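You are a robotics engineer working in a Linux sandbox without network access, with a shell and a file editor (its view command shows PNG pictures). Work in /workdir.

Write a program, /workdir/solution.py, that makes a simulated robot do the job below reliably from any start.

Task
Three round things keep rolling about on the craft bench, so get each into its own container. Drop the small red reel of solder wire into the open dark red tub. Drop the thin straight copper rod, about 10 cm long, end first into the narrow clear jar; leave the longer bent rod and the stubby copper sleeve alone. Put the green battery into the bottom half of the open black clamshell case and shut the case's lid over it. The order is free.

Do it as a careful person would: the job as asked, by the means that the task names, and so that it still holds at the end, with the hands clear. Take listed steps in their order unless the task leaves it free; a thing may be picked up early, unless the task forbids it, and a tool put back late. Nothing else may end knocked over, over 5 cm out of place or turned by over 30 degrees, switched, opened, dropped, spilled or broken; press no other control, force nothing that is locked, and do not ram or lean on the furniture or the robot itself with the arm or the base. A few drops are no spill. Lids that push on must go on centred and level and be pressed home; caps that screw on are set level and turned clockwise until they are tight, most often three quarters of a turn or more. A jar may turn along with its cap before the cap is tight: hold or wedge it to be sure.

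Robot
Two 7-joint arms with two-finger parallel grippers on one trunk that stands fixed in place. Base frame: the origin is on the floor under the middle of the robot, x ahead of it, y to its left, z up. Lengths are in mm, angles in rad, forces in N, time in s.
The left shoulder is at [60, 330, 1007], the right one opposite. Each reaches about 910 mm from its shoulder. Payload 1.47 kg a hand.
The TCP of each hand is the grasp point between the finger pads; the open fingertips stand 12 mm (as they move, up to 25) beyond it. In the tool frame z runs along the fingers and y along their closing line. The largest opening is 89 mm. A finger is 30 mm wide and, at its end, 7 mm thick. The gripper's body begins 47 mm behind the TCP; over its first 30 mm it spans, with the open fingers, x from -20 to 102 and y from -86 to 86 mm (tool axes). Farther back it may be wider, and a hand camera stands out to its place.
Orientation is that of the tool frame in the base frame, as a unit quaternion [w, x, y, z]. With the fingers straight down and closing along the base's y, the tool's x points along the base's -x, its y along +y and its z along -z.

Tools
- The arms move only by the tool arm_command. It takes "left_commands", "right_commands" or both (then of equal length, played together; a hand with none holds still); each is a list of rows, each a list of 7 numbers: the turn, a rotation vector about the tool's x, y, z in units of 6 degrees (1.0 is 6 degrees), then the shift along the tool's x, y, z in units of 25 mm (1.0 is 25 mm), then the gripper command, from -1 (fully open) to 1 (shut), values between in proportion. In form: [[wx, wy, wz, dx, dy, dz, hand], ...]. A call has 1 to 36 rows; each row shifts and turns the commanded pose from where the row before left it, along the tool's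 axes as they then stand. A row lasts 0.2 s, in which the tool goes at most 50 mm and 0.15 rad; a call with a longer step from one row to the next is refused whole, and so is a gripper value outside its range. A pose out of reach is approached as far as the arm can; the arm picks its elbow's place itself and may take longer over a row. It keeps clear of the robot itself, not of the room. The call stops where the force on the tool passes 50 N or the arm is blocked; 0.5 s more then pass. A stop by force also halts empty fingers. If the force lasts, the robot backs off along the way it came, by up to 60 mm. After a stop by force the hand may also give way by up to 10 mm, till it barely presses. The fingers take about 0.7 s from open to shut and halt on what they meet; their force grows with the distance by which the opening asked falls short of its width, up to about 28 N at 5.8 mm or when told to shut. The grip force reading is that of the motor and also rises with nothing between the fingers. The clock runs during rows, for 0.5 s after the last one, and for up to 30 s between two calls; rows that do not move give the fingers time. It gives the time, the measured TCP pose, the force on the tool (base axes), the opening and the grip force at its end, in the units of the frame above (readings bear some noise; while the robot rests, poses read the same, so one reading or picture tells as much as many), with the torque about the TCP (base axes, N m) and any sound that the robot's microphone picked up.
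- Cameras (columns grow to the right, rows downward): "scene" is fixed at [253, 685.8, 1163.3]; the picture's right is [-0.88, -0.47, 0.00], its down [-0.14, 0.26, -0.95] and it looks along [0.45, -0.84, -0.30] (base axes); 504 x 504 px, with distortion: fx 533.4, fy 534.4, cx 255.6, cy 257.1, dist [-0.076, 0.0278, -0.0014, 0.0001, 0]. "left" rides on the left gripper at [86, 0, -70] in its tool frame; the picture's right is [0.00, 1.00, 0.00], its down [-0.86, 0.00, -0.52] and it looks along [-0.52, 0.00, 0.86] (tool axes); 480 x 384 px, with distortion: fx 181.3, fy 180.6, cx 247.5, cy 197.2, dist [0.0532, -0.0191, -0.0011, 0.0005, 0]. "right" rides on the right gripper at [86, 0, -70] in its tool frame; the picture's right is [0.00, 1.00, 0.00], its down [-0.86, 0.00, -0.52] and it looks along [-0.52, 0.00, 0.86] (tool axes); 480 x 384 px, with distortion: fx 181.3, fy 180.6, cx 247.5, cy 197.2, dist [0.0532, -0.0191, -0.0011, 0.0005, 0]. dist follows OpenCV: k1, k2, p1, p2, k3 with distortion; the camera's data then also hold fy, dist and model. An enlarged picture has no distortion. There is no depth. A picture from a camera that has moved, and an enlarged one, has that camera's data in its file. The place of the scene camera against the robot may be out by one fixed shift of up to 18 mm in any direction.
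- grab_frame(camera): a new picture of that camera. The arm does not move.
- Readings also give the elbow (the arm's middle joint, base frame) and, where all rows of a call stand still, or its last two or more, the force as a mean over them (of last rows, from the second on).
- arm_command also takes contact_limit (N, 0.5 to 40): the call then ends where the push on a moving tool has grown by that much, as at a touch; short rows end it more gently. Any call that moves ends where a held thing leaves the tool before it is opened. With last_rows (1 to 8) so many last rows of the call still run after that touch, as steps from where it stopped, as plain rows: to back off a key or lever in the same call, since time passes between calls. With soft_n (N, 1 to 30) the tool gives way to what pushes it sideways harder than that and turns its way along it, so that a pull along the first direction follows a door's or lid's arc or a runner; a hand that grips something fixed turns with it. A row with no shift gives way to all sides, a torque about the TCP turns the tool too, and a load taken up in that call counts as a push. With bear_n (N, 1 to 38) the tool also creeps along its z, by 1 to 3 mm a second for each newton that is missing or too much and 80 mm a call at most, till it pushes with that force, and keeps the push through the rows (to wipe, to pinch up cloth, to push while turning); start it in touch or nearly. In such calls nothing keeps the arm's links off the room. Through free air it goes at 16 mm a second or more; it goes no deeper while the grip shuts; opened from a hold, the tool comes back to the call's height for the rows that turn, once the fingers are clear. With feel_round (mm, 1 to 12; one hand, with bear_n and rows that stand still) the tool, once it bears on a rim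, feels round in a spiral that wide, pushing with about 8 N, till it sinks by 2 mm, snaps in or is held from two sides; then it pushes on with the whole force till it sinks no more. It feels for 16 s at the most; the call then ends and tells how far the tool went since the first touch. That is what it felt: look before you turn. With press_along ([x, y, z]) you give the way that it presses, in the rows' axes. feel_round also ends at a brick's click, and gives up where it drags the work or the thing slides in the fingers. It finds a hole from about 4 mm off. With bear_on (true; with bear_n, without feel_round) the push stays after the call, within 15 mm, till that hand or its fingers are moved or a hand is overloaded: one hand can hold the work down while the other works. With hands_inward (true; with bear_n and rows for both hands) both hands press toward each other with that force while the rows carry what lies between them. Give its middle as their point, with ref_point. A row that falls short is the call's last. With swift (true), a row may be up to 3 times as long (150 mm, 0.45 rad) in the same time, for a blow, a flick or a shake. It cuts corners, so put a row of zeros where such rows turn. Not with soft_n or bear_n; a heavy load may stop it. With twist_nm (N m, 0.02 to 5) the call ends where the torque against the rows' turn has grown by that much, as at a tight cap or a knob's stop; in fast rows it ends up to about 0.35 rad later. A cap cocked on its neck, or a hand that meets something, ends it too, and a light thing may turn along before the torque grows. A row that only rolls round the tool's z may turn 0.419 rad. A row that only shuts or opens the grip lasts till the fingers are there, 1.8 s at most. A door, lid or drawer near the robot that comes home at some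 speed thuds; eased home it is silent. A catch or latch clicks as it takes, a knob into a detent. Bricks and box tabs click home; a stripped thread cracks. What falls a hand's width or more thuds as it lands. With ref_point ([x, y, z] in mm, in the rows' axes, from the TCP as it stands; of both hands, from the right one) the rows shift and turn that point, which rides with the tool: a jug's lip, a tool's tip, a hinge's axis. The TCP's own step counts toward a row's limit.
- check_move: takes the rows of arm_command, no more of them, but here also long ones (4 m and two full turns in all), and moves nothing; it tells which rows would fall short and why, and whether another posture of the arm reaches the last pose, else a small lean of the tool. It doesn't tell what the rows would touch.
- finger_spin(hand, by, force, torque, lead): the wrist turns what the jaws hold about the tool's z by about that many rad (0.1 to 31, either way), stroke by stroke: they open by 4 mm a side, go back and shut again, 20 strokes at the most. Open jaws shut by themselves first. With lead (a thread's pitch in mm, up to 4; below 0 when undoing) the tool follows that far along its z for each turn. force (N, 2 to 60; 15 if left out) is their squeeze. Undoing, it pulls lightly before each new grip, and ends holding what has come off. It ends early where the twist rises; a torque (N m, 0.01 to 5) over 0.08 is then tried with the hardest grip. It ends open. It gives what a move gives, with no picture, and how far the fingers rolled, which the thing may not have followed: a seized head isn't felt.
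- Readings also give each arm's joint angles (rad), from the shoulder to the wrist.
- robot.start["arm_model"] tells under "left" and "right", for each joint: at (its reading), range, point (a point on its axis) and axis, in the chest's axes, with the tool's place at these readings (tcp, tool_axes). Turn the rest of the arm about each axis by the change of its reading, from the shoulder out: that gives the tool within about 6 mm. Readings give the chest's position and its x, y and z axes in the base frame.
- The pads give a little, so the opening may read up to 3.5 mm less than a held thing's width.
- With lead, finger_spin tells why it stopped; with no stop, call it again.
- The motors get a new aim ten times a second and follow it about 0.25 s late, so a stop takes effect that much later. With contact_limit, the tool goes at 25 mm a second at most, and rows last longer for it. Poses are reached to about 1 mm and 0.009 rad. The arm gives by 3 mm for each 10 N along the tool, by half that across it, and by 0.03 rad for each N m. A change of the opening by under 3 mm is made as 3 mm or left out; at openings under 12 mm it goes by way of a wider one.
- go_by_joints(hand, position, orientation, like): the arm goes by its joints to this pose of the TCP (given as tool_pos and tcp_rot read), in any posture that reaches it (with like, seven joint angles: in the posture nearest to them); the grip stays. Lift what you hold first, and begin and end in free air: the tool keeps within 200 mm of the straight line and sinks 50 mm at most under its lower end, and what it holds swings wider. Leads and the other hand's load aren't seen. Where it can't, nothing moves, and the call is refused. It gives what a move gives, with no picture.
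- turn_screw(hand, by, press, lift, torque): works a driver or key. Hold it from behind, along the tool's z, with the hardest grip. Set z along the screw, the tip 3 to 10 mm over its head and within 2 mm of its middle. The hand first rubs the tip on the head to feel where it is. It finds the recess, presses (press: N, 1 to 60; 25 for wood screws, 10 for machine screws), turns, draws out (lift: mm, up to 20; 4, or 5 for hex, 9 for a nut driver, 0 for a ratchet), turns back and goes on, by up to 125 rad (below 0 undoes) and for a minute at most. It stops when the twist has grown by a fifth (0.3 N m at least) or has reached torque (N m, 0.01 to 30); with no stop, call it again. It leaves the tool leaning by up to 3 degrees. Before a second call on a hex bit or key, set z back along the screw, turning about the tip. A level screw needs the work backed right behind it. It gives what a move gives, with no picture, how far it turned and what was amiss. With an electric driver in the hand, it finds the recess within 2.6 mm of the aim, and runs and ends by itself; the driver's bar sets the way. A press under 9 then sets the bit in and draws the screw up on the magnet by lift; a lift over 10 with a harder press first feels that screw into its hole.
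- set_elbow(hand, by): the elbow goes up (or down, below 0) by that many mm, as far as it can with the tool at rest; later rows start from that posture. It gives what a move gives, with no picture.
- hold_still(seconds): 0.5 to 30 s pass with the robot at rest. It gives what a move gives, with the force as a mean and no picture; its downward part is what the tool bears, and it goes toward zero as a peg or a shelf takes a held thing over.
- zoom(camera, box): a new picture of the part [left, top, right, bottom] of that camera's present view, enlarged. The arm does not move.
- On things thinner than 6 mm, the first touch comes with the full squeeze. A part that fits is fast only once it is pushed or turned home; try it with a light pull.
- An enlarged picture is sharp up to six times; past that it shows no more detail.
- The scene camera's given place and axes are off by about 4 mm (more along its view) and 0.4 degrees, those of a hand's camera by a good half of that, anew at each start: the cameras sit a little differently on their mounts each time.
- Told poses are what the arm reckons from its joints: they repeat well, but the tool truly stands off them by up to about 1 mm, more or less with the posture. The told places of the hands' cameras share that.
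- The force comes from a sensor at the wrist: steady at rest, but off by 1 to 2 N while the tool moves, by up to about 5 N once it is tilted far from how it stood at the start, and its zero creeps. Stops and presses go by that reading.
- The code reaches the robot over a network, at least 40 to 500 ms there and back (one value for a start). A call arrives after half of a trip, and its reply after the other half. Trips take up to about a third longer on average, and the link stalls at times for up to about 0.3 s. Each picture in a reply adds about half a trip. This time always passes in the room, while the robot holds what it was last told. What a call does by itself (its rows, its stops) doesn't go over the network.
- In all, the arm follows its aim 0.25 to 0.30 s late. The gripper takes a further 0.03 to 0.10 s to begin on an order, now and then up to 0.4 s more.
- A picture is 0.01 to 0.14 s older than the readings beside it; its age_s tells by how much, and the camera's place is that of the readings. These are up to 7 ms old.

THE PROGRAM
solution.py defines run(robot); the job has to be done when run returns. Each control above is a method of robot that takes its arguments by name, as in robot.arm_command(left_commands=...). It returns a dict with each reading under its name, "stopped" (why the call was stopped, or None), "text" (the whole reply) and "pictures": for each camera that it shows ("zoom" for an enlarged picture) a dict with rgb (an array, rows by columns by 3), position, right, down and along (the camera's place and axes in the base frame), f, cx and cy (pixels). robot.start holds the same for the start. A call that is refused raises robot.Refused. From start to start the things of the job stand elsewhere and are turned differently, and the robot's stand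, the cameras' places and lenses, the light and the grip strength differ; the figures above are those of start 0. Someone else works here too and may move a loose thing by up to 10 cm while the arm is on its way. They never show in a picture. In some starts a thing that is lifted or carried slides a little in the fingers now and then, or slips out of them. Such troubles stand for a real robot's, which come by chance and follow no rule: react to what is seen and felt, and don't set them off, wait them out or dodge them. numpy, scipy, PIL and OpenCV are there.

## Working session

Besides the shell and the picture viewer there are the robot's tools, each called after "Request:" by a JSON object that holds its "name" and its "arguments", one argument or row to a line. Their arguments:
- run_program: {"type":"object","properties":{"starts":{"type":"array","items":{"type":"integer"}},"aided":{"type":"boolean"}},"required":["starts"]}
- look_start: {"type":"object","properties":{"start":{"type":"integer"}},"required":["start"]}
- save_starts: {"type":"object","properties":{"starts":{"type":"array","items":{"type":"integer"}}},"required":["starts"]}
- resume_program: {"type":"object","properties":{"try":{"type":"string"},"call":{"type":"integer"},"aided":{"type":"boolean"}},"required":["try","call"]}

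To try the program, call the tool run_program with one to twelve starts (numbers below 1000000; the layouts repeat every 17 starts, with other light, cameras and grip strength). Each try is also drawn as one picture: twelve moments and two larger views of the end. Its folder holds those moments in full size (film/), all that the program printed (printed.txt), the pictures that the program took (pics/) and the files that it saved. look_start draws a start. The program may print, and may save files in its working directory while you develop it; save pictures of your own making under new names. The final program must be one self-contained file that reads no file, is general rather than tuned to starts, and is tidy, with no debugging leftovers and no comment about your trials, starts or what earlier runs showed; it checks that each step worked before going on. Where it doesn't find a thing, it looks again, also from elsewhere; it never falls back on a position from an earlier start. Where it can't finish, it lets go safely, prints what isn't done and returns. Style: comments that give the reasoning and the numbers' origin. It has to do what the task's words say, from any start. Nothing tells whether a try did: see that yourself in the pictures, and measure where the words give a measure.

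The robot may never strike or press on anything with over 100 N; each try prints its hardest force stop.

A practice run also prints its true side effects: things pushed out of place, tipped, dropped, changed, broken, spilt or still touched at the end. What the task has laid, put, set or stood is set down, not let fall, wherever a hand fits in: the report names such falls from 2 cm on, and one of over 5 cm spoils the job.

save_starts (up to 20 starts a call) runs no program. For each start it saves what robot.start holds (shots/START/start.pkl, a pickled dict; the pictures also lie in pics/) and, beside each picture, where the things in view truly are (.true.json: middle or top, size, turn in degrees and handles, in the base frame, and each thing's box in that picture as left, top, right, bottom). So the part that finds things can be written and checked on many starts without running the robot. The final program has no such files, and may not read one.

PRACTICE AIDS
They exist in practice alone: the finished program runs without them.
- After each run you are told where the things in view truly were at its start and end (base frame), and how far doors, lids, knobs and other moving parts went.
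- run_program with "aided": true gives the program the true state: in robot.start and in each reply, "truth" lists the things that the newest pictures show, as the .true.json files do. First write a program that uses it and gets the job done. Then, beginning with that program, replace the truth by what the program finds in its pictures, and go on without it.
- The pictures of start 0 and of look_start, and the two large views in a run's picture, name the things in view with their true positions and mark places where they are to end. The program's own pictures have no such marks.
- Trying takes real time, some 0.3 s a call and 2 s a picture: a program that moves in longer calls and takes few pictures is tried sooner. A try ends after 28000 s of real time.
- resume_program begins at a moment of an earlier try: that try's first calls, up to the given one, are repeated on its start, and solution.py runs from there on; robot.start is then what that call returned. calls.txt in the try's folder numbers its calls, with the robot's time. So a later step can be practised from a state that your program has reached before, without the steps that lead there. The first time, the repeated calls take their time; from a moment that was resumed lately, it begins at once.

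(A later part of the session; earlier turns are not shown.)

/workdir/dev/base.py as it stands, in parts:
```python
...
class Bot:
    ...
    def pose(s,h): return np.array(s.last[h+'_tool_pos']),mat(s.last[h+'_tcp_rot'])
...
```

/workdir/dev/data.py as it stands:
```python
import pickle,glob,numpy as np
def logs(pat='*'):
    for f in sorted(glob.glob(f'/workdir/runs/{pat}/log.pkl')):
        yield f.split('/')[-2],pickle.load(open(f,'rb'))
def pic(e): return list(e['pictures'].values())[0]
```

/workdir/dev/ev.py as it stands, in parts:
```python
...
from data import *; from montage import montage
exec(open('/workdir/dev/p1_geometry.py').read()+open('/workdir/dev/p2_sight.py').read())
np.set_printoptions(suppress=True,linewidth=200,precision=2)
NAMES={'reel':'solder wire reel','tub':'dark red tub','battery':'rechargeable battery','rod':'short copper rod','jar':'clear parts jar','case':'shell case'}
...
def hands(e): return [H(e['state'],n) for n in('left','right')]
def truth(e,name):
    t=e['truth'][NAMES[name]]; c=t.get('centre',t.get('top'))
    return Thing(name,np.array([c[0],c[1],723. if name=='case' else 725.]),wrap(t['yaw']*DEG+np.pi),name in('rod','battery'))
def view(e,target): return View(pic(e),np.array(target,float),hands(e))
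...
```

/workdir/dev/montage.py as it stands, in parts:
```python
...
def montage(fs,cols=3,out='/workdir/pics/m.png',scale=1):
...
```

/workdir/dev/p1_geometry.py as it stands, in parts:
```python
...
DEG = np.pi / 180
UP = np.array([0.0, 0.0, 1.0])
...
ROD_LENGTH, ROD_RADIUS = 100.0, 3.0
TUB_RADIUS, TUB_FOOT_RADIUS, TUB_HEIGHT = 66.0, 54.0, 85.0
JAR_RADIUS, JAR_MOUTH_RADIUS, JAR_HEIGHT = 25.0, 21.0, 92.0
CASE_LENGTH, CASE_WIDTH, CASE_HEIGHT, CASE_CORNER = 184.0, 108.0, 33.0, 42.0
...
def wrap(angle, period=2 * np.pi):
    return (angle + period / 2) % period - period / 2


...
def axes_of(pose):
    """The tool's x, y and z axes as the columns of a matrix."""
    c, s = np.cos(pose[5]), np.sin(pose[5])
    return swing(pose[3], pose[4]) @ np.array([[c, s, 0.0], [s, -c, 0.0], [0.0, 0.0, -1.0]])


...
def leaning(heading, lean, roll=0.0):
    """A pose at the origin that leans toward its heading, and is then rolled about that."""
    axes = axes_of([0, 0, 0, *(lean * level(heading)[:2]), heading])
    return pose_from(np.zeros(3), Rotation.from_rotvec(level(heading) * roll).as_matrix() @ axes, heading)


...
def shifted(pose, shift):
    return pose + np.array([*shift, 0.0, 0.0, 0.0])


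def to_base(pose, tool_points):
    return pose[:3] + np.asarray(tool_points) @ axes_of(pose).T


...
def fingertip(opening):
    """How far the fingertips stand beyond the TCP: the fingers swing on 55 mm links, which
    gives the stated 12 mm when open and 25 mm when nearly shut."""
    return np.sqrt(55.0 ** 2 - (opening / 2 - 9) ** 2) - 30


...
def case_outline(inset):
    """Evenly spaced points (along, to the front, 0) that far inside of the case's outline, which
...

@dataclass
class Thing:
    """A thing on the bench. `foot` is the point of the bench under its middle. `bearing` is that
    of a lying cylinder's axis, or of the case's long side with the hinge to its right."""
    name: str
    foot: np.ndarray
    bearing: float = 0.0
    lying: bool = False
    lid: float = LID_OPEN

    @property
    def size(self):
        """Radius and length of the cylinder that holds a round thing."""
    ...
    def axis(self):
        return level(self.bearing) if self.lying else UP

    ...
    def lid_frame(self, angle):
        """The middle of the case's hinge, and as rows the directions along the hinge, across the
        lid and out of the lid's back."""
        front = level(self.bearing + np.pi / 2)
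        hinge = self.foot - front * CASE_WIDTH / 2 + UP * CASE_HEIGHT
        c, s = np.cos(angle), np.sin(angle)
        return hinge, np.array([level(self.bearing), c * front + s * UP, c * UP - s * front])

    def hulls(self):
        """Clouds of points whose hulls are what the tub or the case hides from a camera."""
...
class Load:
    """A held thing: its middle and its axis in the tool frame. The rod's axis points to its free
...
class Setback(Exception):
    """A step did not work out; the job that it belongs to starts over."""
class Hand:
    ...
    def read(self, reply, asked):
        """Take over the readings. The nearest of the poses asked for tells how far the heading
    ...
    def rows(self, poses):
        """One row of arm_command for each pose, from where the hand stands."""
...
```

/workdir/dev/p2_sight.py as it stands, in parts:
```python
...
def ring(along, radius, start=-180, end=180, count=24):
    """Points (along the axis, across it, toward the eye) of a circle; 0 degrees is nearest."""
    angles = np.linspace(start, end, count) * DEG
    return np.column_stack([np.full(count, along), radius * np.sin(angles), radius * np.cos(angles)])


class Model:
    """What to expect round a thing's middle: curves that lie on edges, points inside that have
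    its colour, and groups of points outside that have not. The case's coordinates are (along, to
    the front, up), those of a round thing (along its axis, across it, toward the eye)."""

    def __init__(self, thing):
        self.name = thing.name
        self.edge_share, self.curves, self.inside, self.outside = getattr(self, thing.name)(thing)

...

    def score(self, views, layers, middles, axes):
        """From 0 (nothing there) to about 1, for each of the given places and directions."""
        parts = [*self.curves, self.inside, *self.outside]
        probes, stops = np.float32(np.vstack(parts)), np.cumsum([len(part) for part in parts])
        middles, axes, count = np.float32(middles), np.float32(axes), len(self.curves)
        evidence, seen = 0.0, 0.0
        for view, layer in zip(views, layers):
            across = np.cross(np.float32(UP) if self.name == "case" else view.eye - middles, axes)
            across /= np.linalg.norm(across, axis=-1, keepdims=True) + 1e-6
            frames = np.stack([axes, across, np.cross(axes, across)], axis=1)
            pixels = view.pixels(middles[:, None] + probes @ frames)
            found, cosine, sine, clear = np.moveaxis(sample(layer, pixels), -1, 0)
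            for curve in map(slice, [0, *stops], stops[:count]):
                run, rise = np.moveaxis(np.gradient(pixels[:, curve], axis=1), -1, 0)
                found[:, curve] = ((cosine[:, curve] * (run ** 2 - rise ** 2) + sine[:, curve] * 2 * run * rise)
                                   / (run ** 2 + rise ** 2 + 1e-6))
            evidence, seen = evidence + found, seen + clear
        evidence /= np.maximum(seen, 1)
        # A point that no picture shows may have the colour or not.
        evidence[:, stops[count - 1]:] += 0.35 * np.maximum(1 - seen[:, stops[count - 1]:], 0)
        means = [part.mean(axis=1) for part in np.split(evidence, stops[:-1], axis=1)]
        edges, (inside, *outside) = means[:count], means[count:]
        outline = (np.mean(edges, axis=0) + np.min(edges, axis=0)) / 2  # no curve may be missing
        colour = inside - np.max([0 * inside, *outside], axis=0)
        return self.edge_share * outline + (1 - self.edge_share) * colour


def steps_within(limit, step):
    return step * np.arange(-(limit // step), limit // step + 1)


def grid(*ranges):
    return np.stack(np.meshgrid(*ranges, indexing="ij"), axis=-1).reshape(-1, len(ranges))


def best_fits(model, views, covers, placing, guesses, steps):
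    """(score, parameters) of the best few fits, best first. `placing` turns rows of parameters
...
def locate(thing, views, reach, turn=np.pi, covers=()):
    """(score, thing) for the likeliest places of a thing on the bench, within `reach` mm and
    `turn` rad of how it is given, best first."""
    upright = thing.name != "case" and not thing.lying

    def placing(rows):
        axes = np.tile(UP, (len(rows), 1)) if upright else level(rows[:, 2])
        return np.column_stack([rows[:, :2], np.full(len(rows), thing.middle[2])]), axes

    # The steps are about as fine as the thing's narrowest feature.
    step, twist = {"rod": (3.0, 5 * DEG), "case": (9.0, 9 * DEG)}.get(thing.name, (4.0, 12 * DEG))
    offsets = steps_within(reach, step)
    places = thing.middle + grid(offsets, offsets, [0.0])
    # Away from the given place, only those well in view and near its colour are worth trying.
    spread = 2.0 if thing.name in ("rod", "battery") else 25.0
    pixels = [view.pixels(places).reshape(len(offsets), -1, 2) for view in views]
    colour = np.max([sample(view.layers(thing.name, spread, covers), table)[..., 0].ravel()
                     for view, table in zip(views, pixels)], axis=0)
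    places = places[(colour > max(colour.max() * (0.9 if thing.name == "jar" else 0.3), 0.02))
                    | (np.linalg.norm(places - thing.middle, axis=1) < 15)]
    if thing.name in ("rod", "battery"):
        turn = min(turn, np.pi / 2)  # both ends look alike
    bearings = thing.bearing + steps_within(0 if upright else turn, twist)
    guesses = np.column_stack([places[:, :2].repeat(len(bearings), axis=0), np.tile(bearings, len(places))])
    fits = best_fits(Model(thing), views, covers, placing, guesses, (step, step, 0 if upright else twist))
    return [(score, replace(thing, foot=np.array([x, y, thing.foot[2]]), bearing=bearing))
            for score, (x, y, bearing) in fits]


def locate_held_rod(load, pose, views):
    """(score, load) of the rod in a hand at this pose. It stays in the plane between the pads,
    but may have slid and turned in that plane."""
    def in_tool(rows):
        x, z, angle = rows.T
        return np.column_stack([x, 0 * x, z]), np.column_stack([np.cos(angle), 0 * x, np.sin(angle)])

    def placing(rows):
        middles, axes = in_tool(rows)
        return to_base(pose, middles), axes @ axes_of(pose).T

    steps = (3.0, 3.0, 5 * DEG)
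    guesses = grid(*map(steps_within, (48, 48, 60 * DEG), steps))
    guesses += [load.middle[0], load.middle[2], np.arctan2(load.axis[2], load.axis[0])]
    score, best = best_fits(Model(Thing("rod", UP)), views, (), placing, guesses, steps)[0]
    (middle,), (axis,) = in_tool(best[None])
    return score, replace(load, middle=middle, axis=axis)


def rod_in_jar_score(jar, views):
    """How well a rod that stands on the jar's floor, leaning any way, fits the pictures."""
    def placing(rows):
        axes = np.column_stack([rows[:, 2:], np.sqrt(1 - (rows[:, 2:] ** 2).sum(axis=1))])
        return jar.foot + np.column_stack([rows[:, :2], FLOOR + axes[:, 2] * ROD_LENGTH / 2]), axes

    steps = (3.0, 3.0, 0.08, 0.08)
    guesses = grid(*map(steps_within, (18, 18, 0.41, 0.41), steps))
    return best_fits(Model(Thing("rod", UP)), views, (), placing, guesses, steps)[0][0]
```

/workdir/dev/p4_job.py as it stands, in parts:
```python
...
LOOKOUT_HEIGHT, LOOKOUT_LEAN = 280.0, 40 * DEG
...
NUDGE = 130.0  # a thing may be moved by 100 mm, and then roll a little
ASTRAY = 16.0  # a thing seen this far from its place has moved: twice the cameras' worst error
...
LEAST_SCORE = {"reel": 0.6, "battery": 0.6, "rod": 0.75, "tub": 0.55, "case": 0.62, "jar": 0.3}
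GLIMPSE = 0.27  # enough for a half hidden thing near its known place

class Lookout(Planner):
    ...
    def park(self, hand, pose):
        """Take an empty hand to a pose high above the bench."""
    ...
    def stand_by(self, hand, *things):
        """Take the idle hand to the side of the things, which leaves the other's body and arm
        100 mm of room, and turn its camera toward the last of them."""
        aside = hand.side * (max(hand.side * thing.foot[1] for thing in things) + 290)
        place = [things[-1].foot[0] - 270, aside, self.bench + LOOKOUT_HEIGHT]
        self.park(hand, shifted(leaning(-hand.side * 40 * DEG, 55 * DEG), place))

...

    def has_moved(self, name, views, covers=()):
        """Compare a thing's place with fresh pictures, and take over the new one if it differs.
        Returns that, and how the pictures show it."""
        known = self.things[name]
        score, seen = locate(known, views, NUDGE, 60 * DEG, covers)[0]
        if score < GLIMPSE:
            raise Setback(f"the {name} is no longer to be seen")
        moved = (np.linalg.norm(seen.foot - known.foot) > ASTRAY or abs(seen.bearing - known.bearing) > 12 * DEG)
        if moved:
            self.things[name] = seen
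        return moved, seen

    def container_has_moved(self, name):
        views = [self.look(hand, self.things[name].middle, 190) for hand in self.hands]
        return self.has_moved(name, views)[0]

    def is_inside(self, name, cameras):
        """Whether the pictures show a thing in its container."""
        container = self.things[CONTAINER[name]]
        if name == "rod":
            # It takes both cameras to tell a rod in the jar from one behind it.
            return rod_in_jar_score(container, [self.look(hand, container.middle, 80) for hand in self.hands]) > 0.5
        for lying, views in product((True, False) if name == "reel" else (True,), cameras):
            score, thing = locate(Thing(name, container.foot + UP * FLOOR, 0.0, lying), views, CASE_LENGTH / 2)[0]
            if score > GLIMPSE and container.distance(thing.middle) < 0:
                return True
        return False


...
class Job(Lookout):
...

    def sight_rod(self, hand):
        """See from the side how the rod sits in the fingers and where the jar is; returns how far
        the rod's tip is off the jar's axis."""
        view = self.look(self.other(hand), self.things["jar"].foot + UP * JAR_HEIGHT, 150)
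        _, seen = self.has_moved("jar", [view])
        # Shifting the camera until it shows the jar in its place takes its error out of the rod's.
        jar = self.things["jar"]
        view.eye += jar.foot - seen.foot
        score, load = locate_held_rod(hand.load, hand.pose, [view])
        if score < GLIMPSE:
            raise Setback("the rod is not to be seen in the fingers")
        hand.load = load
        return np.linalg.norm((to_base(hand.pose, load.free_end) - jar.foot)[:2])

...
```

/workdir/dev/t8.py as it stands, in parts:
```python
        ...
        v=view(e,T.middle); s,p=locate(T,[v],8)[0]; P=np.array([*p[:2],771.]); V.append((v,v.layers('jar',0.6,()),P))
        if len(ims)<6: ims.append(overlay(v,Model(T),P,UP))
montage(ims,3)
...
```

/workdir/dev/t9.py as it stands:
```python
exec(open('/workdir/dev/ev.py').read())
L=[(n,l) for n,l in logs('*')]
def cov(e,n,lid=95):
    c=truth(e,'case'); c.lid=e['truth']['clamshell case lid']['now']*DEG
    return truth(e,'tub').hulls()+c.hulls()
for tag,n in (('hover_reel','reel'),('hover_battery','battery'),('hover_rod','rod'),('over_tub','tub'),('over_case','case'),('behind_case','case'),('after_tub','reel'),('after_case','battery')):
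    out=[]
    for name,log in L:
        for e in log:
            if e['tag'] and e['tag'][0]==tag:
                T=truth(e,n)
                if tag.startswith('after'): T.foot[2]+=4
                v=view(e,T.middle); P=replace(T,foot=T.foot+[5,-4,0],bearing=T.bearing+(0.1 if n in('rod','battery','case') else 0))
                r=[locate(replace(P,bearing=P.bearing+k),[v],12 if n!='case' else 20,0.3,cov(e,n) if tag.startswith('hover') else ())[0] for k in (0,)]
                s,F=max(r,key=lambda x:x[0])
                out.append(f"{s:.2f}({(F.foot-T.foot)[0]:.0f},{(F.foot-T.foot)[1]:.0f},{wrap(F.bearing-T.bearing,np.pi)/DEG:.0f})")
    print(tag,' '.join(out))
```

```bash
cd /workdir; head -62 runs/010_start7/notes.txt; echo; grep -v -e 'loc find' -e genexpr runs/010_start6/notes.txt | head -60
```

```text
6  loc find tub  2 560 0.95 next 0.00 [ 1 -2] 0
6  loc find tub  2 560 0.84 next 0.38 [-3 -7] 0
6  loc find case  2 560 0.68 next 0.59 [-2  0] -163
6  loc find case  2 560 0.87 next 0.60 [-5 -5] 18
6  loc find jar  4 560 0.42 next 0.22 [-2 -5] 0
7  loc <genexpr> jar  1 12 0.40 next 0.00 [ 3 -5] 0
8  loc <genexpr> jar  1 12 0.44 next 0.00 [-3 -5] 0
8  loc is_inside reel lying 2 92 0.23 next 0.16 [127 199] 155
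8  loc is_inside reel lying 2 92 0.09 next 0.08 [117 199] 54
8  loc is_inside reel  2 92 0.10 next 0.07 [126 203] 0
8  loc is_inside reel  2 92 0.08 next 0.06 [144 197] 0
8  loc find reel  2 560 0.96 next 0.38 [-2 -5] 0
8  loc find reel  2 560 0.85 next 0.41 [-2 -5] 0
8  loc find reel lying 2 560 0.83 next 0.68 [-8 13] -72
8  loc find reel lying 2 560 0.65 next 0.64 [325 307] 42
8  loc is_inside battery lying 2 92 0.28 next 0.27 [ 135 -184] 18
10  injar 0.15
10  loc find rod lying 2 560 0.95 next 0.68 [ 1 -3] 0
10  loc find rod lying 2 560 0.84 next 0.67 [ 0 -5] 0
15  loc has_moved reel  1 130 0.80 next 0.39 [-2  1] 0
17  feel pick_up left True dz 20.1 tip 725.1 w 78.0 [  8.  -6. -38.]
24  loc has_moved tub  2 130 0.50 next 0.38 [-6 -6] 0
25  feel set_down left True dz 16.5 tip 750.3 w 53.5 [  9.  -3. -19.]
27  loc has_moved tub  2 130 0.41 next 0.30 [-7 -7] 0
29    MOVED solder wire reel [747.0, 93.0, 763.0] -> [746.0, 95.0, 743.0] -161.0 0
31  loc is_inside reel lying 1 92 0.59 next 0.00 [6 2] -8
39  loc find case  2 130 0.64 next 0.60 [-5 -2] -166
39  loc find case  2 130 0.84 next 0.58 [-6 -5] 18
39  loc find jar  4 130 0.41 next 0.16 [-3 -6] 0
40  loc <genexpr> jar  1 12 0.39 next 0.00 [ 1 -5] 0
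41  loc <genexpr> jar  1 12 0.45 next 0.00 [-4 -6] 0
43  injar 0.15
43  loc find rod lying 2 130 0.95 next 0.56 [ 0 -2] 0
43  loc find rod lying 2 130 0.83 next 0.48 [-1 -6] 0
49  loc has_moved case  2 130 0.62 next 0.46 [ 0 -3] 16
50  feel shut_lid right False dz 0.2 tip 830.1 w 0.0 [20.  4. 12.]
53    HEARD thud
53  feel shut_lid right True dz 6.6 tip 789.9 w 0.0 [20.  4. 11.]
62  loc find jar  4 130 0.40 next 0.16 [-4 -6] 0
63  loc <genexpr> jar  1 12 0.39 next 0.00 [ 2 -5] 0
64  loc <genexpr> jar  1 12 0.44 next 0.00 [-5 -6] 0
66  injar 0.15
66  loc find rod lying 2 130 0.95 next 0.60 [ 0 -2] 0
66  loc find rod lying 2 130 0.83 next 0.52 [-1 -6] 0
71  loc has_moved rod lying 1 130 0.82 next 0.62 [-2 -3] 0
73  feel pick_up right True dz 18.0 tip 725.0 w 30.0 [17.  0. -0.]
80  loc has_moved jar  1 130 0.19 next 0.19 [ 4 -6] 0
80 SETBACK the jar is no longer to be seen
91  loc find jar  4 130 0.42 next 0.17 [-3 -5] 0
92  loc <genexpr> jar  1 12 0.39 next 0.00 [ 1 -5] 0
93  loc <genexpr> jar  1 12 0.45 next 0.00 [-4 -6] 0
95  injar 0.14
95  loc find rod lying 2 130 0.94 next 0.61 [ 0 -2] 1
95  loc find rod lying 2 130 0.83 next 0.00 [-1 -6] 2
100  loc has_moved rod lying 1 130 0.79 next 0.61 [-3 -3] 1
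102  feel pick_up right True dz 17.9 tip 725.0 w 30.0 [17.  0.  1.]
109  loc has_moved jar  1 130 0.21 next 0.18 [ 5 -6] 0
109 SETBACK the jar is no longer to be seen
120  loc find jar  4 130 0.43 next 0.16 [-4 -6] 0
121  loc <genexpr> jar  1 12 0.40 next 0.00 [ 1 -5] 0
122  loc <genexpr> jar  1 12 0.45 next 0.00 [-4 -6] 0
124  injar 0.15

8  loc is_inside reel lying 2 92 0.19 next 0.13 [127 202] 164
8  loc is_inside reel lying 2 92 0.08 next 0.07 [119 198] -162
8  loc is_inside reel  2 92 0.08 next 0.08 [119 187] 0
8  loc is_inside reel  2 92 0.06 next 0.05 [123 210] 0
8  loc is_inside battery lying 2 92 0.12 next 0.11 [ 195 -171] -1
8  loc is_inside battery lying 2 92 0.13 next 0.09 [ 150 -217] 26
10  injar 0.13
15  loc has_moved reel  1 130 0.79 next 0.40 [1 0] 0
17  feel pick_up left True dz 20.2 tip 725.0 w 78.0 [  8.  -6. -34.]
24  loc has_moved tub  2 130 0.62 next 0.28 [2 0] 0
25  feel set_down left True dz 15.1 tip 748.8 w 53.2 [ 10.  -2. -14.]
27  loc has_moved tub  2 130 0.40 next 0.27 [ 0 -2] 0
29    MOVED solder wire reel [744.0, 150.0, 761.0] -> [746.0, 149.0, 743.0] -161.0 0
31  loc is_inside reel lying 1 92 0.55 next 0.00 [8 1] -7
41  loc is_inside battery lying 2 92 0.10 next 0.08 [ 134 -215] 34
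41  loc is_inside battery lying 2 92 0.13 next 0.08 [ 148 -218] 27
43  injar 0.13
48  loc has_moved battery lying 1 130 0.87 next 0.00 [-1 -1] -1
50  feel pick_up right True dz 18.0 tip 725.1 w 38.4 [10.  0. -1.]
57  loc has_moved case  2 130 0.59 next 0.44 [ 0 -1] 18
58  feel set_down right True dz 14.1 tip 726.5 w 13.9 [15.  2. 57.]
60  loc has_moved case  2 130 0.56 next 0.39 [0 2] 17
63  loc is_inside battery lying 1 92 0.89 next 0.00 [1 1] 58
75  injar 0.13
81  loc has_moved case  2 130 0.71 next 0.49 [1 0] 17
82  feel shut_lid right False dz 0.3 tip 830.2 w 0.0 [19.  5. 16.]
85    HEARD thud
85  feel shut_lid right True dz 6.4 tip 789.9 w 0.0 [19.  5. 16.]
98  injar 0.13
103  loc has_moved rod lying 1 130 0.89 next 0.60 [1 1] 0
105  feel pick_up left True dz 18.0 tip 725.2 w 30.4 [17. -0.  1.]
111  loc has_moved jar  1 130 0.47 next 0.19 [ 1 -2] 0
111  held 0.56 tip change [-46.  -0.  76.] angle 68 err [47. -7.  4.] (-104.0, 90)
114  loc has_moved jar  1 130 0.42 next 0.17 [-1 -2] 0
114  held 0.58 tip change [-86.  -0.   6.] angle 119 err [ 75. -11. -25.] (-9.0, 40)
114 SETBACK the jar is out of reach
129  injar 0.13
134  loc has_moved rod lying 1 130 0.89 next 0.58 [1 1] 0
136  feel pick_up left True dz 18.1 tip 725.2 w 29.9 [17. -0.  0.]
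142  loc has_moved jar  1 130 0.44 next 0.21 [ 1 -2] 0
142  held 0.55 tip change [-45.  -0.  84.] angle 68 err [53. -7.  1.] (-129.0, 90)
145  loc has_moved jar  1 130 0.41 next 0.17 [ 1 -2] 0
145  held 0.58 tip change [-85.  -0.   5.] angle 119 err [ 75. -11. -33.] (-9.0, 40)
145 SETBACK the jar is out of reach
160  injar 0.13
165  loc has_moved rod lying 1 130 0.89 next 0.58 [1 1] 0
167  feel pick_up left True dz 17.9 tip 725.2 w 29.9 [17.  0.  0.]
173  loc has_moved jar  1 130 0.45 next 0.21 [ 1 -2] 0
173  held 0.56 tip change [-46.   0.  79.] angle 68 err [50. -7.  1.] (-92.0, 90)
176  loc has_moved jar  1 130 0.44 next 0.17 [ 1 -2] 0
176  held 0.57 tip change [-88.  -0.  12.] angle 118 err [ 80. -11. -34.] (-9.0, 40)
176 SETBACK the jar is out of reach
191  injar 0.13
196  loc has_moved rod lying 1 130 0.89 next 0.58 [1 1] 0
198  feel pick_up left True dz 18.2 tip 725.4 w 29.9 [17.  0.  0.]
204  loc has_moved jar  1 130 0.43 next 0.23 [ 1 -3] 0
204  held 0.56 tip change [-46.  -0.  75.] angle 68 err [46. -5.  3.] (-164.0, 90)
207  loc has_moved jar  1 130 0.41 next 0.17 [ 0 -3] 0
207  held 0.58 tip change [-87.  -0.  10.] angle 119 err [ 76. -10. -28.] (-8.0, 40)
207 SETBACK the jar is out of reach
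```

```bash
cd /workdir; cat >> dev/ev.py <<'E'
def entry(log,n): return [e for e in log if e['n']==n][0]
E
python3 - <<'E'
exec(open('/workdir/dev/ev.py').read())
L=dict(logs('010*'))
a,b=L['010_start7'],L['010_start6']
montage([pic(entry(l,n))['rgb'] for l,n in((a,80),(b,111),(a,26),(a,27),(b,59),(b,60))],3)
E
```

```text
(no output)
```

View /workdir/pics/m.png

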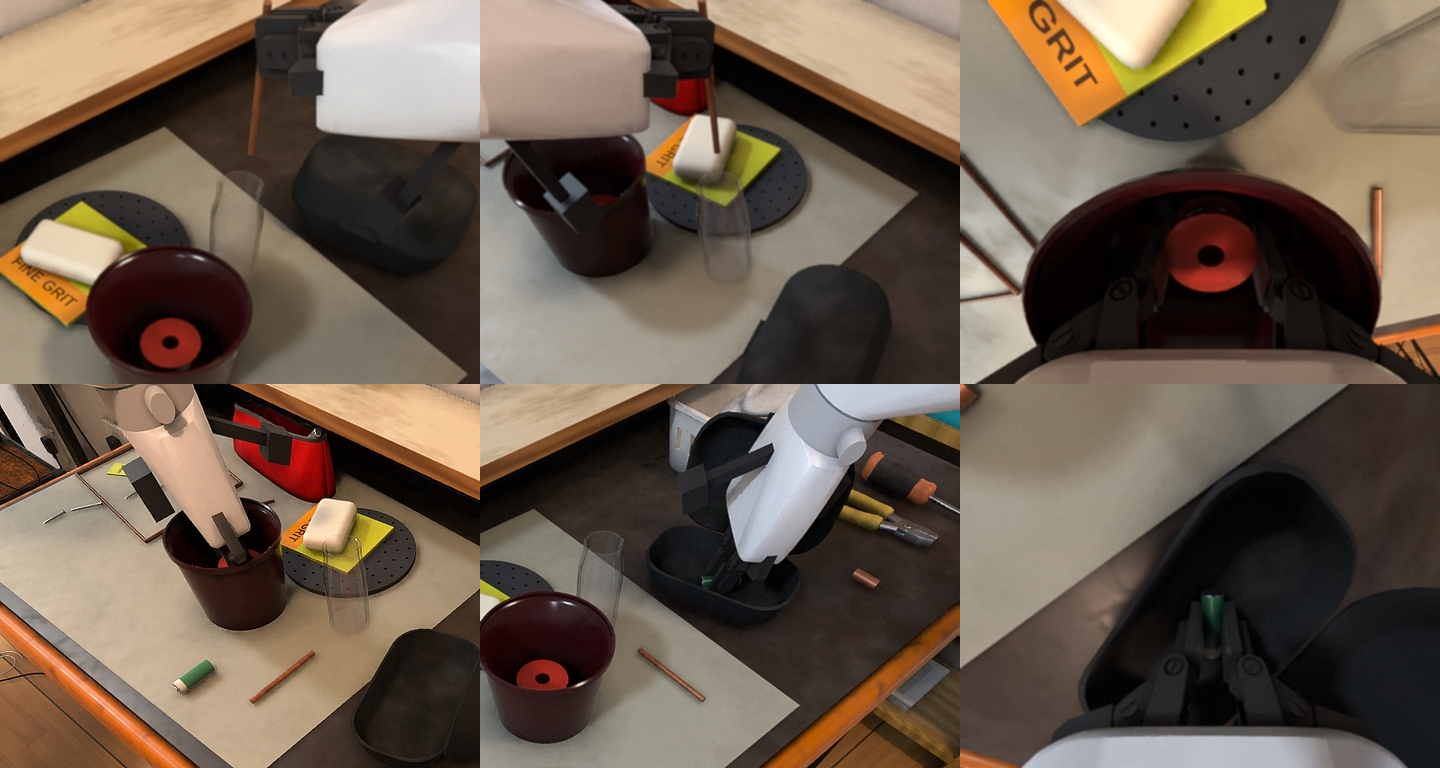

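```bash
cd /workdir; python3 - <<'E'
s=open('dev/p2_sight.py').read()
a=s.index('class Model:'); b=s.index('    def score(self')
s=s[:a]+'''@dataclass
class Model:
    """What to expect round a thing's middle: curves that lie on edges, points inside that have
    its colour, and groups of points outside that have not. The case's coordinates are (along, to
    the front, up), those of a round thing (along its axis, across it, toward the eye)."""
    name: str
    curves: list
    inside: np.ndarray
    outside: list
    edge_share: float  # of the score; more for things that differ little from their ground

'''+s[b:]
s=s.replace('''        colour = inside - np.max([0 * inside, *outside], axis=0)
        return self.edge_share * outline + (1 - self.edge_share) * colour
''','''        alone = 1 - np.max([0 * inside, *outside], axis=0)
        return inside * (self.edge_share * outline + (1 - self.edge_share) * alone)


def bar_model(name, radius, length, ends=(-1, 1)):
    half = length / 2
    sides, beside = ([np.linspace((-half, y, 0), (half, y, 0), 12) for y in (-width, width)]
                     for width in (radius, radius + 5))
    beyond = [np.linspace((end * (half + 4), 0, 0), (end * (half + 10), 0, 0), 4) for end in ends]
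    return Model(name, sides, np.linspace((1 - half, 0, 0), (half - 1, 0, 0), 24), beside + beyond, 0.3)


def model_of(thing):
    name = thing.name
    if name == "case":
        rim, floor = case_outline(2), case_outline(20)[::3]
        hinge, axes = Thing(name, -UP * CASE_HEIGHT).lid_frame(thing.lid)
        lid, lining = (hinge + (part + [0, CASE_WIDTH / 2, 0]) @ axes for part in (rim, floor))
        return Model(name, [rim, lid], np.vstack([floor, lining]), [], 0.75)
    radius, length = thing.size
    top = length / 2
    if name == "rod":
        # Its length is what tells it from the longer bent rod and from the stubby sleeve.
        return bar_model(name, radius, length)
    if name == "battery":
        # Only the green part: that shifts the middle by 5 mm, well within a finger's width.
        return bar_model(name, radius, length - 10)
    if name == "reel":
        # One flange faces the eye; of the other only the nearest edge shows beside the wire.
        flanges = np.vstack([ring(top, radius - 4), ring(top, radius - 12, count=12),
                             ring(1 - top, radius - 1, -50, 50, 10)])
        round_about = [ring(top + 2, radius + 6, start, start + 60, 6) for start in (90, 150, 210)]
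        return Model(name, [ring(top, radius)], flanges, round_about + [ring(-top - 2, radius + 6, -60, 60, 8)], 0.3)
    if name == "tub":
        curves = [ring(top, radius, count=36), ring(-top, TUB_FOOT_RADIUS, -60, 60, 12)]
        return Model(name, curves, ring(top, radius - 9), [ring(top, radius + 9, 90, 270)], 0.5)
    # The jar's curves run in the middle of its 3 mm glass: round the mouth, and on either side
    # down the neck and the wall, which is straight for two thirds of the height, and round the foot.
    heights = np.linspace(0.45, -0.45, 14) * length
    radii = np.interp(heights / length, [0.2, 0.38], [radius, JAR_MOUTH_RADIUS]) - 1.5
    side = np.vstack([np.column_stack([heights, radii, 0 * radii]), ring(-top, radius - 1, 80, 0, 7)])
    return Model(name, [ring(top, JAR_MOUTH_RADIUS - 1.5), side, side * [1, -1, 1]], np.zeros((1, 3)), [], 1.0)
''')
s=s.replace("best_fits(Model(thing),","best_fits(model_of(thing),")
a=s.index('def locate_held_rod'); b=s.index('def rod_in_jar_score')
s=s[:a]+'''def locate_held_rod(load, pose, views):
    """(score, load) of the rod in a hand at this pose. It stays in the plane between the pads and
    crosses them, but may have slid and turned there."""
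    def in_tool(rows):
        along, across, angle = rows.T
        axes = np.column_stack([np.cos(angle), 0 * angle, np.sin(angle)])
        pads = np.array([-5, 0, fingertip(load.width) - 8])
        return pads + along[:, None] * axes + across[:, None] * np.cross(axes, [0, 1, 0]), axes

    def placing(rows):
        middles, axes = in_tool(rows)
        return to_base(pose, middles), axes @ axes_of(pose).T

    steps = (3.0, 3.0, 3 * DEG)
    guesses = grid(np.arange(0, 64, steps[0]), steps_within(15, steps[1]), np.arange(-30 * DEG, 80 * DEG, steps[2]))
    model = bar_model("rod", ROD_RADIUS, ROD_LENGTH, ends=(1,))  # the fingers hide the other end
    score, best = best_fits(model, views, (), placing, guesses, steps)[0]
    (middle,), (axis,) = in_tool(best[None])
    return score, replace(load, middle=middle, axis=axis)


'''+s[b:]
s=s.replace('best_fits(Model(Thing("rod", UP)), views','best_fits(bar_model("rod", ROD_RADIUS, ROD_LENGTH), views')
open('dev/p2_sight.py','w').write(s)

j=open('dev/p4_job.py').read()
a=j.index('    def has_moved'); b=j.index('    def container_has_moved')
j=j[:a]+'''    def has_moved(self, name, views, covers=()):
        """Compare a thing's place with fresh pictures, and take over a new one if it fits them
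        clearly better. Returns whether it did, and the thing as these pictures show it."""
        known = self.things[name]
        score, here = locate(known, views, 0.6 * ASTRAY, 12 * DEG, covers)[0]
        rival, there = locate(known, views, NUDGE, np.pi, covers)[0]
        if rival > score + 0.1 and rival > 1.5 * GLIMPSE[name]:
            self.things[name] = there
            return True, there
        if score < GLIMPSE[name]:
            raise Setback(f"the {name} is no longer to be seen")
        return False, here

'''+j[b:]
j=j.replace("GLIMPSE = 0.27  # enough for a half hidden thing near its known place",'''# Enough for a half hidden thing in its known place.
GLIMPSE = {"reel": 0.27, "battery": 0.27, "rod": 0.27, "tub": 0.2, "case": 0.25, "jar": 0.18}''')
j=j.replace("if score > GLIMPSE and","if score > GLIMPSE[name] and").replace("if score < GLIMPSE:",'if score < GLIMPSE["rod"]:')
j=j.replace('''        place = [things[-1].foot[0] - 270, aside, self.bench + LOOKOUT_HEIGHT]
        self.park(hand, shifted(leaning(-hand.side * 40 * DEG, 55 * DEG), place))''','''        place = [things[-1].foot[0] - 210, aside, self.bench + LOOKOUT_HEIGHT + 50]
        self.park(hand, shifted(leaning(-hand.side * 40 * DEG, 52 * DEG), place))''')
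open('dev/p4_job.py','w').write(j)
E
sed -i 's/Model(T)/model_of(T)/' dev/t*.py
cat > dev/t11.py <<'E'
exec(open('/workdir/dev/ev.py').read())
for name,log in logs('010*'):
    for e in log:
        if 'sight_rod' in e['tag']:
            jar=truth(e,'jar'); v=view(e,jar.foot+UP*92); h=[h for h in hands(e) if h.name!=e['kw']['camera']][0]
            s,J=locate(jar,[v],10)[0]; f=locate(jar,[v],130); fa=max([s for s,t in f if np.linalg.norm(t.foot-jar.foot)>16],default=0)
            off=[locate(replace(jar,foot=jar.foot+d),[v],10)[0][0] for d in ([60,0,0],[-60,0,0],[0,60,0],[0,-60,0],[0,90,0],[0,-90,0])]
            v.eye+=jar.foot-J.foot
            s2,l=locate_held_rod(Load('rod',None,None,6,None),h.pose,[v]); T=e['truth'][NAMES['rod']]
            print(name,e['n'],f'jar {s:.2f} false {fa:.2f} off {max(off):.2f}',(J.foot-jar.foot)[:2],f'rod {s2:.2f}',to_base(h.pose,l.middle)-T['centre'],round(np.arctan2(l.axis[2],l.axis[0])/DEG),T['tilt'])
E
python3 dev/t11.py | awk 'NR<4 || NR>6 && NR<11'; python3 dev/t9.py
```

```text
010_start6 111 jar 0.50 false 0.27 off 0.21 [ 1.32 -2.72] rod 0.57 [49.62 -7.48  1.11] 68 90
010_start6 114 jar 0.44 false 0.30 off 0.18 [ 1.   -2.72] rod 0.54 [-4.56  0.51  0.06] 18 40
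010_start6 142 jar 0.51 false 0.26 off 0.21 [ 1.   -2.72] rod 0.55 [39.66 -5.2   9.73] 67 90
010_start6 204 jar 0.49 false 0.28 off 0.20 [ 1.   -2.72] rod 0.57 [49.38 -5.79 -0.52] 68 90
010_start6 207 jar 0.45 false 0.31 off 0.17 [ 1.   -2.72] rod 0.53 [-5.28  0.9  -0.5 ] 18 40
010_start6 235 jar 0.50 false 0.26 off 0.20 [ 0.68 -2.72] rod 0.57 [48.6  -7.49 -0.57] 68 90
010_start6 238 jar 0.46 false 0.32 off 0.17 [ 1.  -2.4] rod 0.54 [-5.39  0.53 -1.  ] 18 40
hover_reel 0.73(-1,-0,0) 0.75(-1,1,0) 0.77(-1,1,0) 0.74(-1,0,0) 0.82(-1,0,0) 0.82(-4,0,0) 0.78(-1,1,0) 0.76(-1,-0,0) 0.75(-3,-0,0) 0.77(2,3,0) 0.77(0,1,0) 0.82(-1,0,0) 0.74(-1,4,0)
hover_battery 0.85(-1,-2,-2) 0.89(3,2,-0) 0.85(0,-2,-1) 0.86(0,2,-1) 0.89(0,-2,-1) 0.90(4,2,-0) 0.87(2,1,-1) 0.86(3,2,-1) 0.79(3,0,-1) 0.86(-1,-2,-1) 0.87(-1,-2,-1) 0.88(3,0,-0)
hover_rod 0.88(-2,-3,-0) 0.87(-1,1,-1) 0.87(-2,-3,-0) 0.88(-0,-1,-2) 0.89(-2,-1,-1) 0.87(-1,1,-1) 0.86(-0,-0,-1) 0.90(-2,-1,-1) 0.89(0,5,0) 0.87(0,2,-1) 0.80(-3,-3,0) 0.41(-2,-0,-0) 0.89(0,0,0) 0.89(1,-0,0)
over_tub 0.36(5,4,0) 0.38(1,2,0) 0.37(5,4,0) 0.43(-1,1,0) 0.39(3,-3,0) 0.50(-4,1,0) 0.38(8,-2,0) 0.40(-1,-2,0) 0.40(-0,4,0) 0.37(1,3,0) 0.44(-1,-2,0) 0.46(3,6,0)
over_case 0.33(-0,-4,1) 0.44(-1,1,-0) 0.34(-0,-4,1) 0.39(-0,-0,-0) 0.41(-12,-4,1) 0.45(-1,1,1) 0.34(1,-0,-0) 0.35(3,2,-0) 0.35(1,-0,-0) 0.32(3,-3,-0) 0.33(-0,-3,-0) 0.33(-1,-1,1)
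behind_case 0.47(0,-3,-0) 0.52(-2,-0,-0) 0.46(-1,-3,-0) 0.53(6,-26,2) 0.48(1,-1,-0) 0.58(19,-22,3) 0.47(26,-20,-0) 0.47(27,-19,1) 0.51(-2,-1,-0) 0.48(1,-2,-0) 0.47(-0,-5,-0) 0.52(2,0,-0)
after_tub 0.68(-1,0,0) 0.67(-1,2,0) 0.68(0,0,0) 0.66(-0,-1,0) 0.56(-2,-1,0) 0.71(0,2,0) 0.69(-0,0,0) 0.67(-2,-1,0) 0.72(2,5,0) 0.70(-0,2,0) 0.71(-2,0,0) 0.72(-4,4,0)
after_case 0.88(2,-1,1) 0.90(3,-0,-1) 0.88(3,-1,1) 0.87(-0,2,1) 0.90(-0,-2,-1) 0.92(5,0,-0) 0.86(3,3,2) 0.86(4,3,2) 0.89(2,3,-0) 0.86(3,-0,0) 0.88(1,-2,1) 0.90(3,2,1)
```

```bash
cd /workdir; cat > dev/t10.py <<'E'
exec(open('/workdir/dev/ev.py').read())
L=[(n,l) for n,l in logs(sys.argv[1]) if n!='008_start1']
for name,log in L:
    v0=[view(e,[700,0,725]) for e in log[1:5]]
    r=[]
    for n in ('reel','tub','battery','rod','case','jar'):
        T=truth(log[4],n); cov=() if n in('tub','jar','case') else truth(log[4],'tub').hulls()+truth(log[4],'case').hulls()
        tr=[];fa=[]
        for vs in ([v0] if n=='jar' else [v0[:2],v0[2:]]):
            f=locate(Thing(n,np.array([720,0,725.]),0,T.lying),vs,560,covers=cov)
            good=lambda t:np.linalg.norm(t.foot-T.foot)<16 and (n!='case' or abs(wrap(t.bearing-T.bearing))<.3)
            tr.append(max([s for s,t in f if good(t)],default=0)); fa.append(max([s for s,t in f if not good(t) and (n=='case' or np.linalg.norm(t.foot-T.foot)>40)],default=0))
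        r.append(f"{n} "+','.join(f'{x:.2f}'[1:] for x in tr)+f"/{max(fa):.2f}")
        if n=='reel':
            f=[x for vs in (v0[:2],v0[2:]) for x in locate(Thing(n,np.array([720,0,725.]),0,True),vs,560,covers=cov)]
            r.append('ly %.2f/%.2f'%(max(s for s,t in f),max([s for s,t in f if np.linalg.norm(t.foot-T.foot)>60],default=0)))
    cl=[view(e,T.middle) for e in log[5:7]]
    print(name[4:].ljust(8),*r,'close',np.array([locate(T,[v],12)[0][0] for v in cl]),flush=True)
E
(python3 dev/t10.py '009_start1*' & python3 dev/t10.py '009_start[2-9]'; wait)
```

```text
start2   reel .90,.86/0.31 ly 0.60/0.00 tub .80,.92/0.00 battery .89,.89/0.00 rod .93,.96/0.58 case .57,.89/0.68 jar .50/0.25 close [0.53 0.49]
start1   reel .84,.77/0.31 ly 0.65/0.36 tub .73,.87/0.00 battery .90,.92/0.00 rod .93,.94/0.63 case .00,.83/0.66 jar .50/0.25 close [0.52 0.43]
start3   reel .88,.88/0.27 ly 0.61/0.00 tub .78,.93/0.00 battery .89,.90/0.00 rod .94,.94/0.00 case .57,.90/0.71 jar .48/0.24 close [0.55 0.5 ]
start12  reel .92,.97/0.35 ly 0.56/0.00 tub .83,.52/0.00 battery .89,.91/0.00 rod .95,.96/0.00 case .72,.89/0.69 jar .45/0.25 close [0.53 0.47]
start4   reel .94,.80/0.34 ly 0.60/0.00 tub .80,.81/0.00 battery .89,.90/0.00 rod .91,.91/0.00 case .61,.87/0.67 jar .45/0.28 close [0.54 0.49]
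start13  reel .88,.97/0.29 ly 0.61/0.00 tub .73,.35/0.26 battery .93,.87/0.00 rod .95,.95/0.61 case .87,.82/0.67 jar .51/0.28 close [0.55 0.39]
start5   reel .95,.90/0.40 ly 0.58/0.41 tub .73,.91/0.00 battery .90,.90/0.00 rod .94,.96/0.59 case .58,.88/0.65 jar .52/0.25 close [0.54 0.48]
start14  reel .94,.95/0.00 ly 0.62/0.00 tub .84,.56/0.00 battery .91,.91/0.00 rod .95,.95/0.65 case .71,.80/0.65 jar .44/0.26 close [0.52 0.46]
start7   reel .94,.80/0.35 ly 0.66/0.42 tub .90,.77/0.00 battery .91,.91/0.00 rod .95,.82/0.65 case .47,.82/0.63 jar .45/0.25 close [0.54 0.44]
start9   reel .90,.91/0.00 ly 0.69/0.00 tub .74,.80/0.00 battery .91,.92/0.00 rod .92,.96/0.67 case .00,.78/0.61 jar .41/0.27 close [0.47 0.49]
```

```bash
cd /workdir; ls dev runs; cat dev/build.sh; wc -l dev/p*.py
```

```text
dev:
base.py
build.sh
clean.py
data.py
e1.py
e2.py
e3.py
e4.py
e5.py
ev.py
g.py
montage.py
p1_geometry.py
p2_sight.py
p3_old.py
p3_work.py
p4_aided.py
p4_job.py
p5_spy.py
plantest.py
t1.py
t10.py
t11.py
t2.py
t3.py
t4.py
t5.py
t6.py
t7.py
t8.py
t9.py

runs:
002_start0
003_start0
004_start0
005_start0
006_start15
007_start15
008_start1
008_start16
009_start1
009_start12
009_start13
009_start14
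009_start2
009_start3
009_start4
009_start5
009_start7
009_start9
010_start6
010_start7
#!/bin/sh
cd /workdir/dev
cat p1_geometry.py p2_sight.py p3_work.py p4_job.py > clean.py
if [ "$1" = spy ]; then cat clean.py p5_spy.py > ../solution.py; else cp clean.py ../solution.py; fi
python3 -m py_compile ../solution.py; python3 -m pyflakes clean.py 2>/dev/null; wc -l ../solution.py
  378 dev/p1_geometry.py
  276 dev/p2_sight.py
  191 dev/p3_old.py
  178 dev/p3_work.py
  118 dev/p4_aided.py
  343 dev/p4_job.py
   59 dev/p5_spy.py
   19 dev/plantest.py
 1562 total
```

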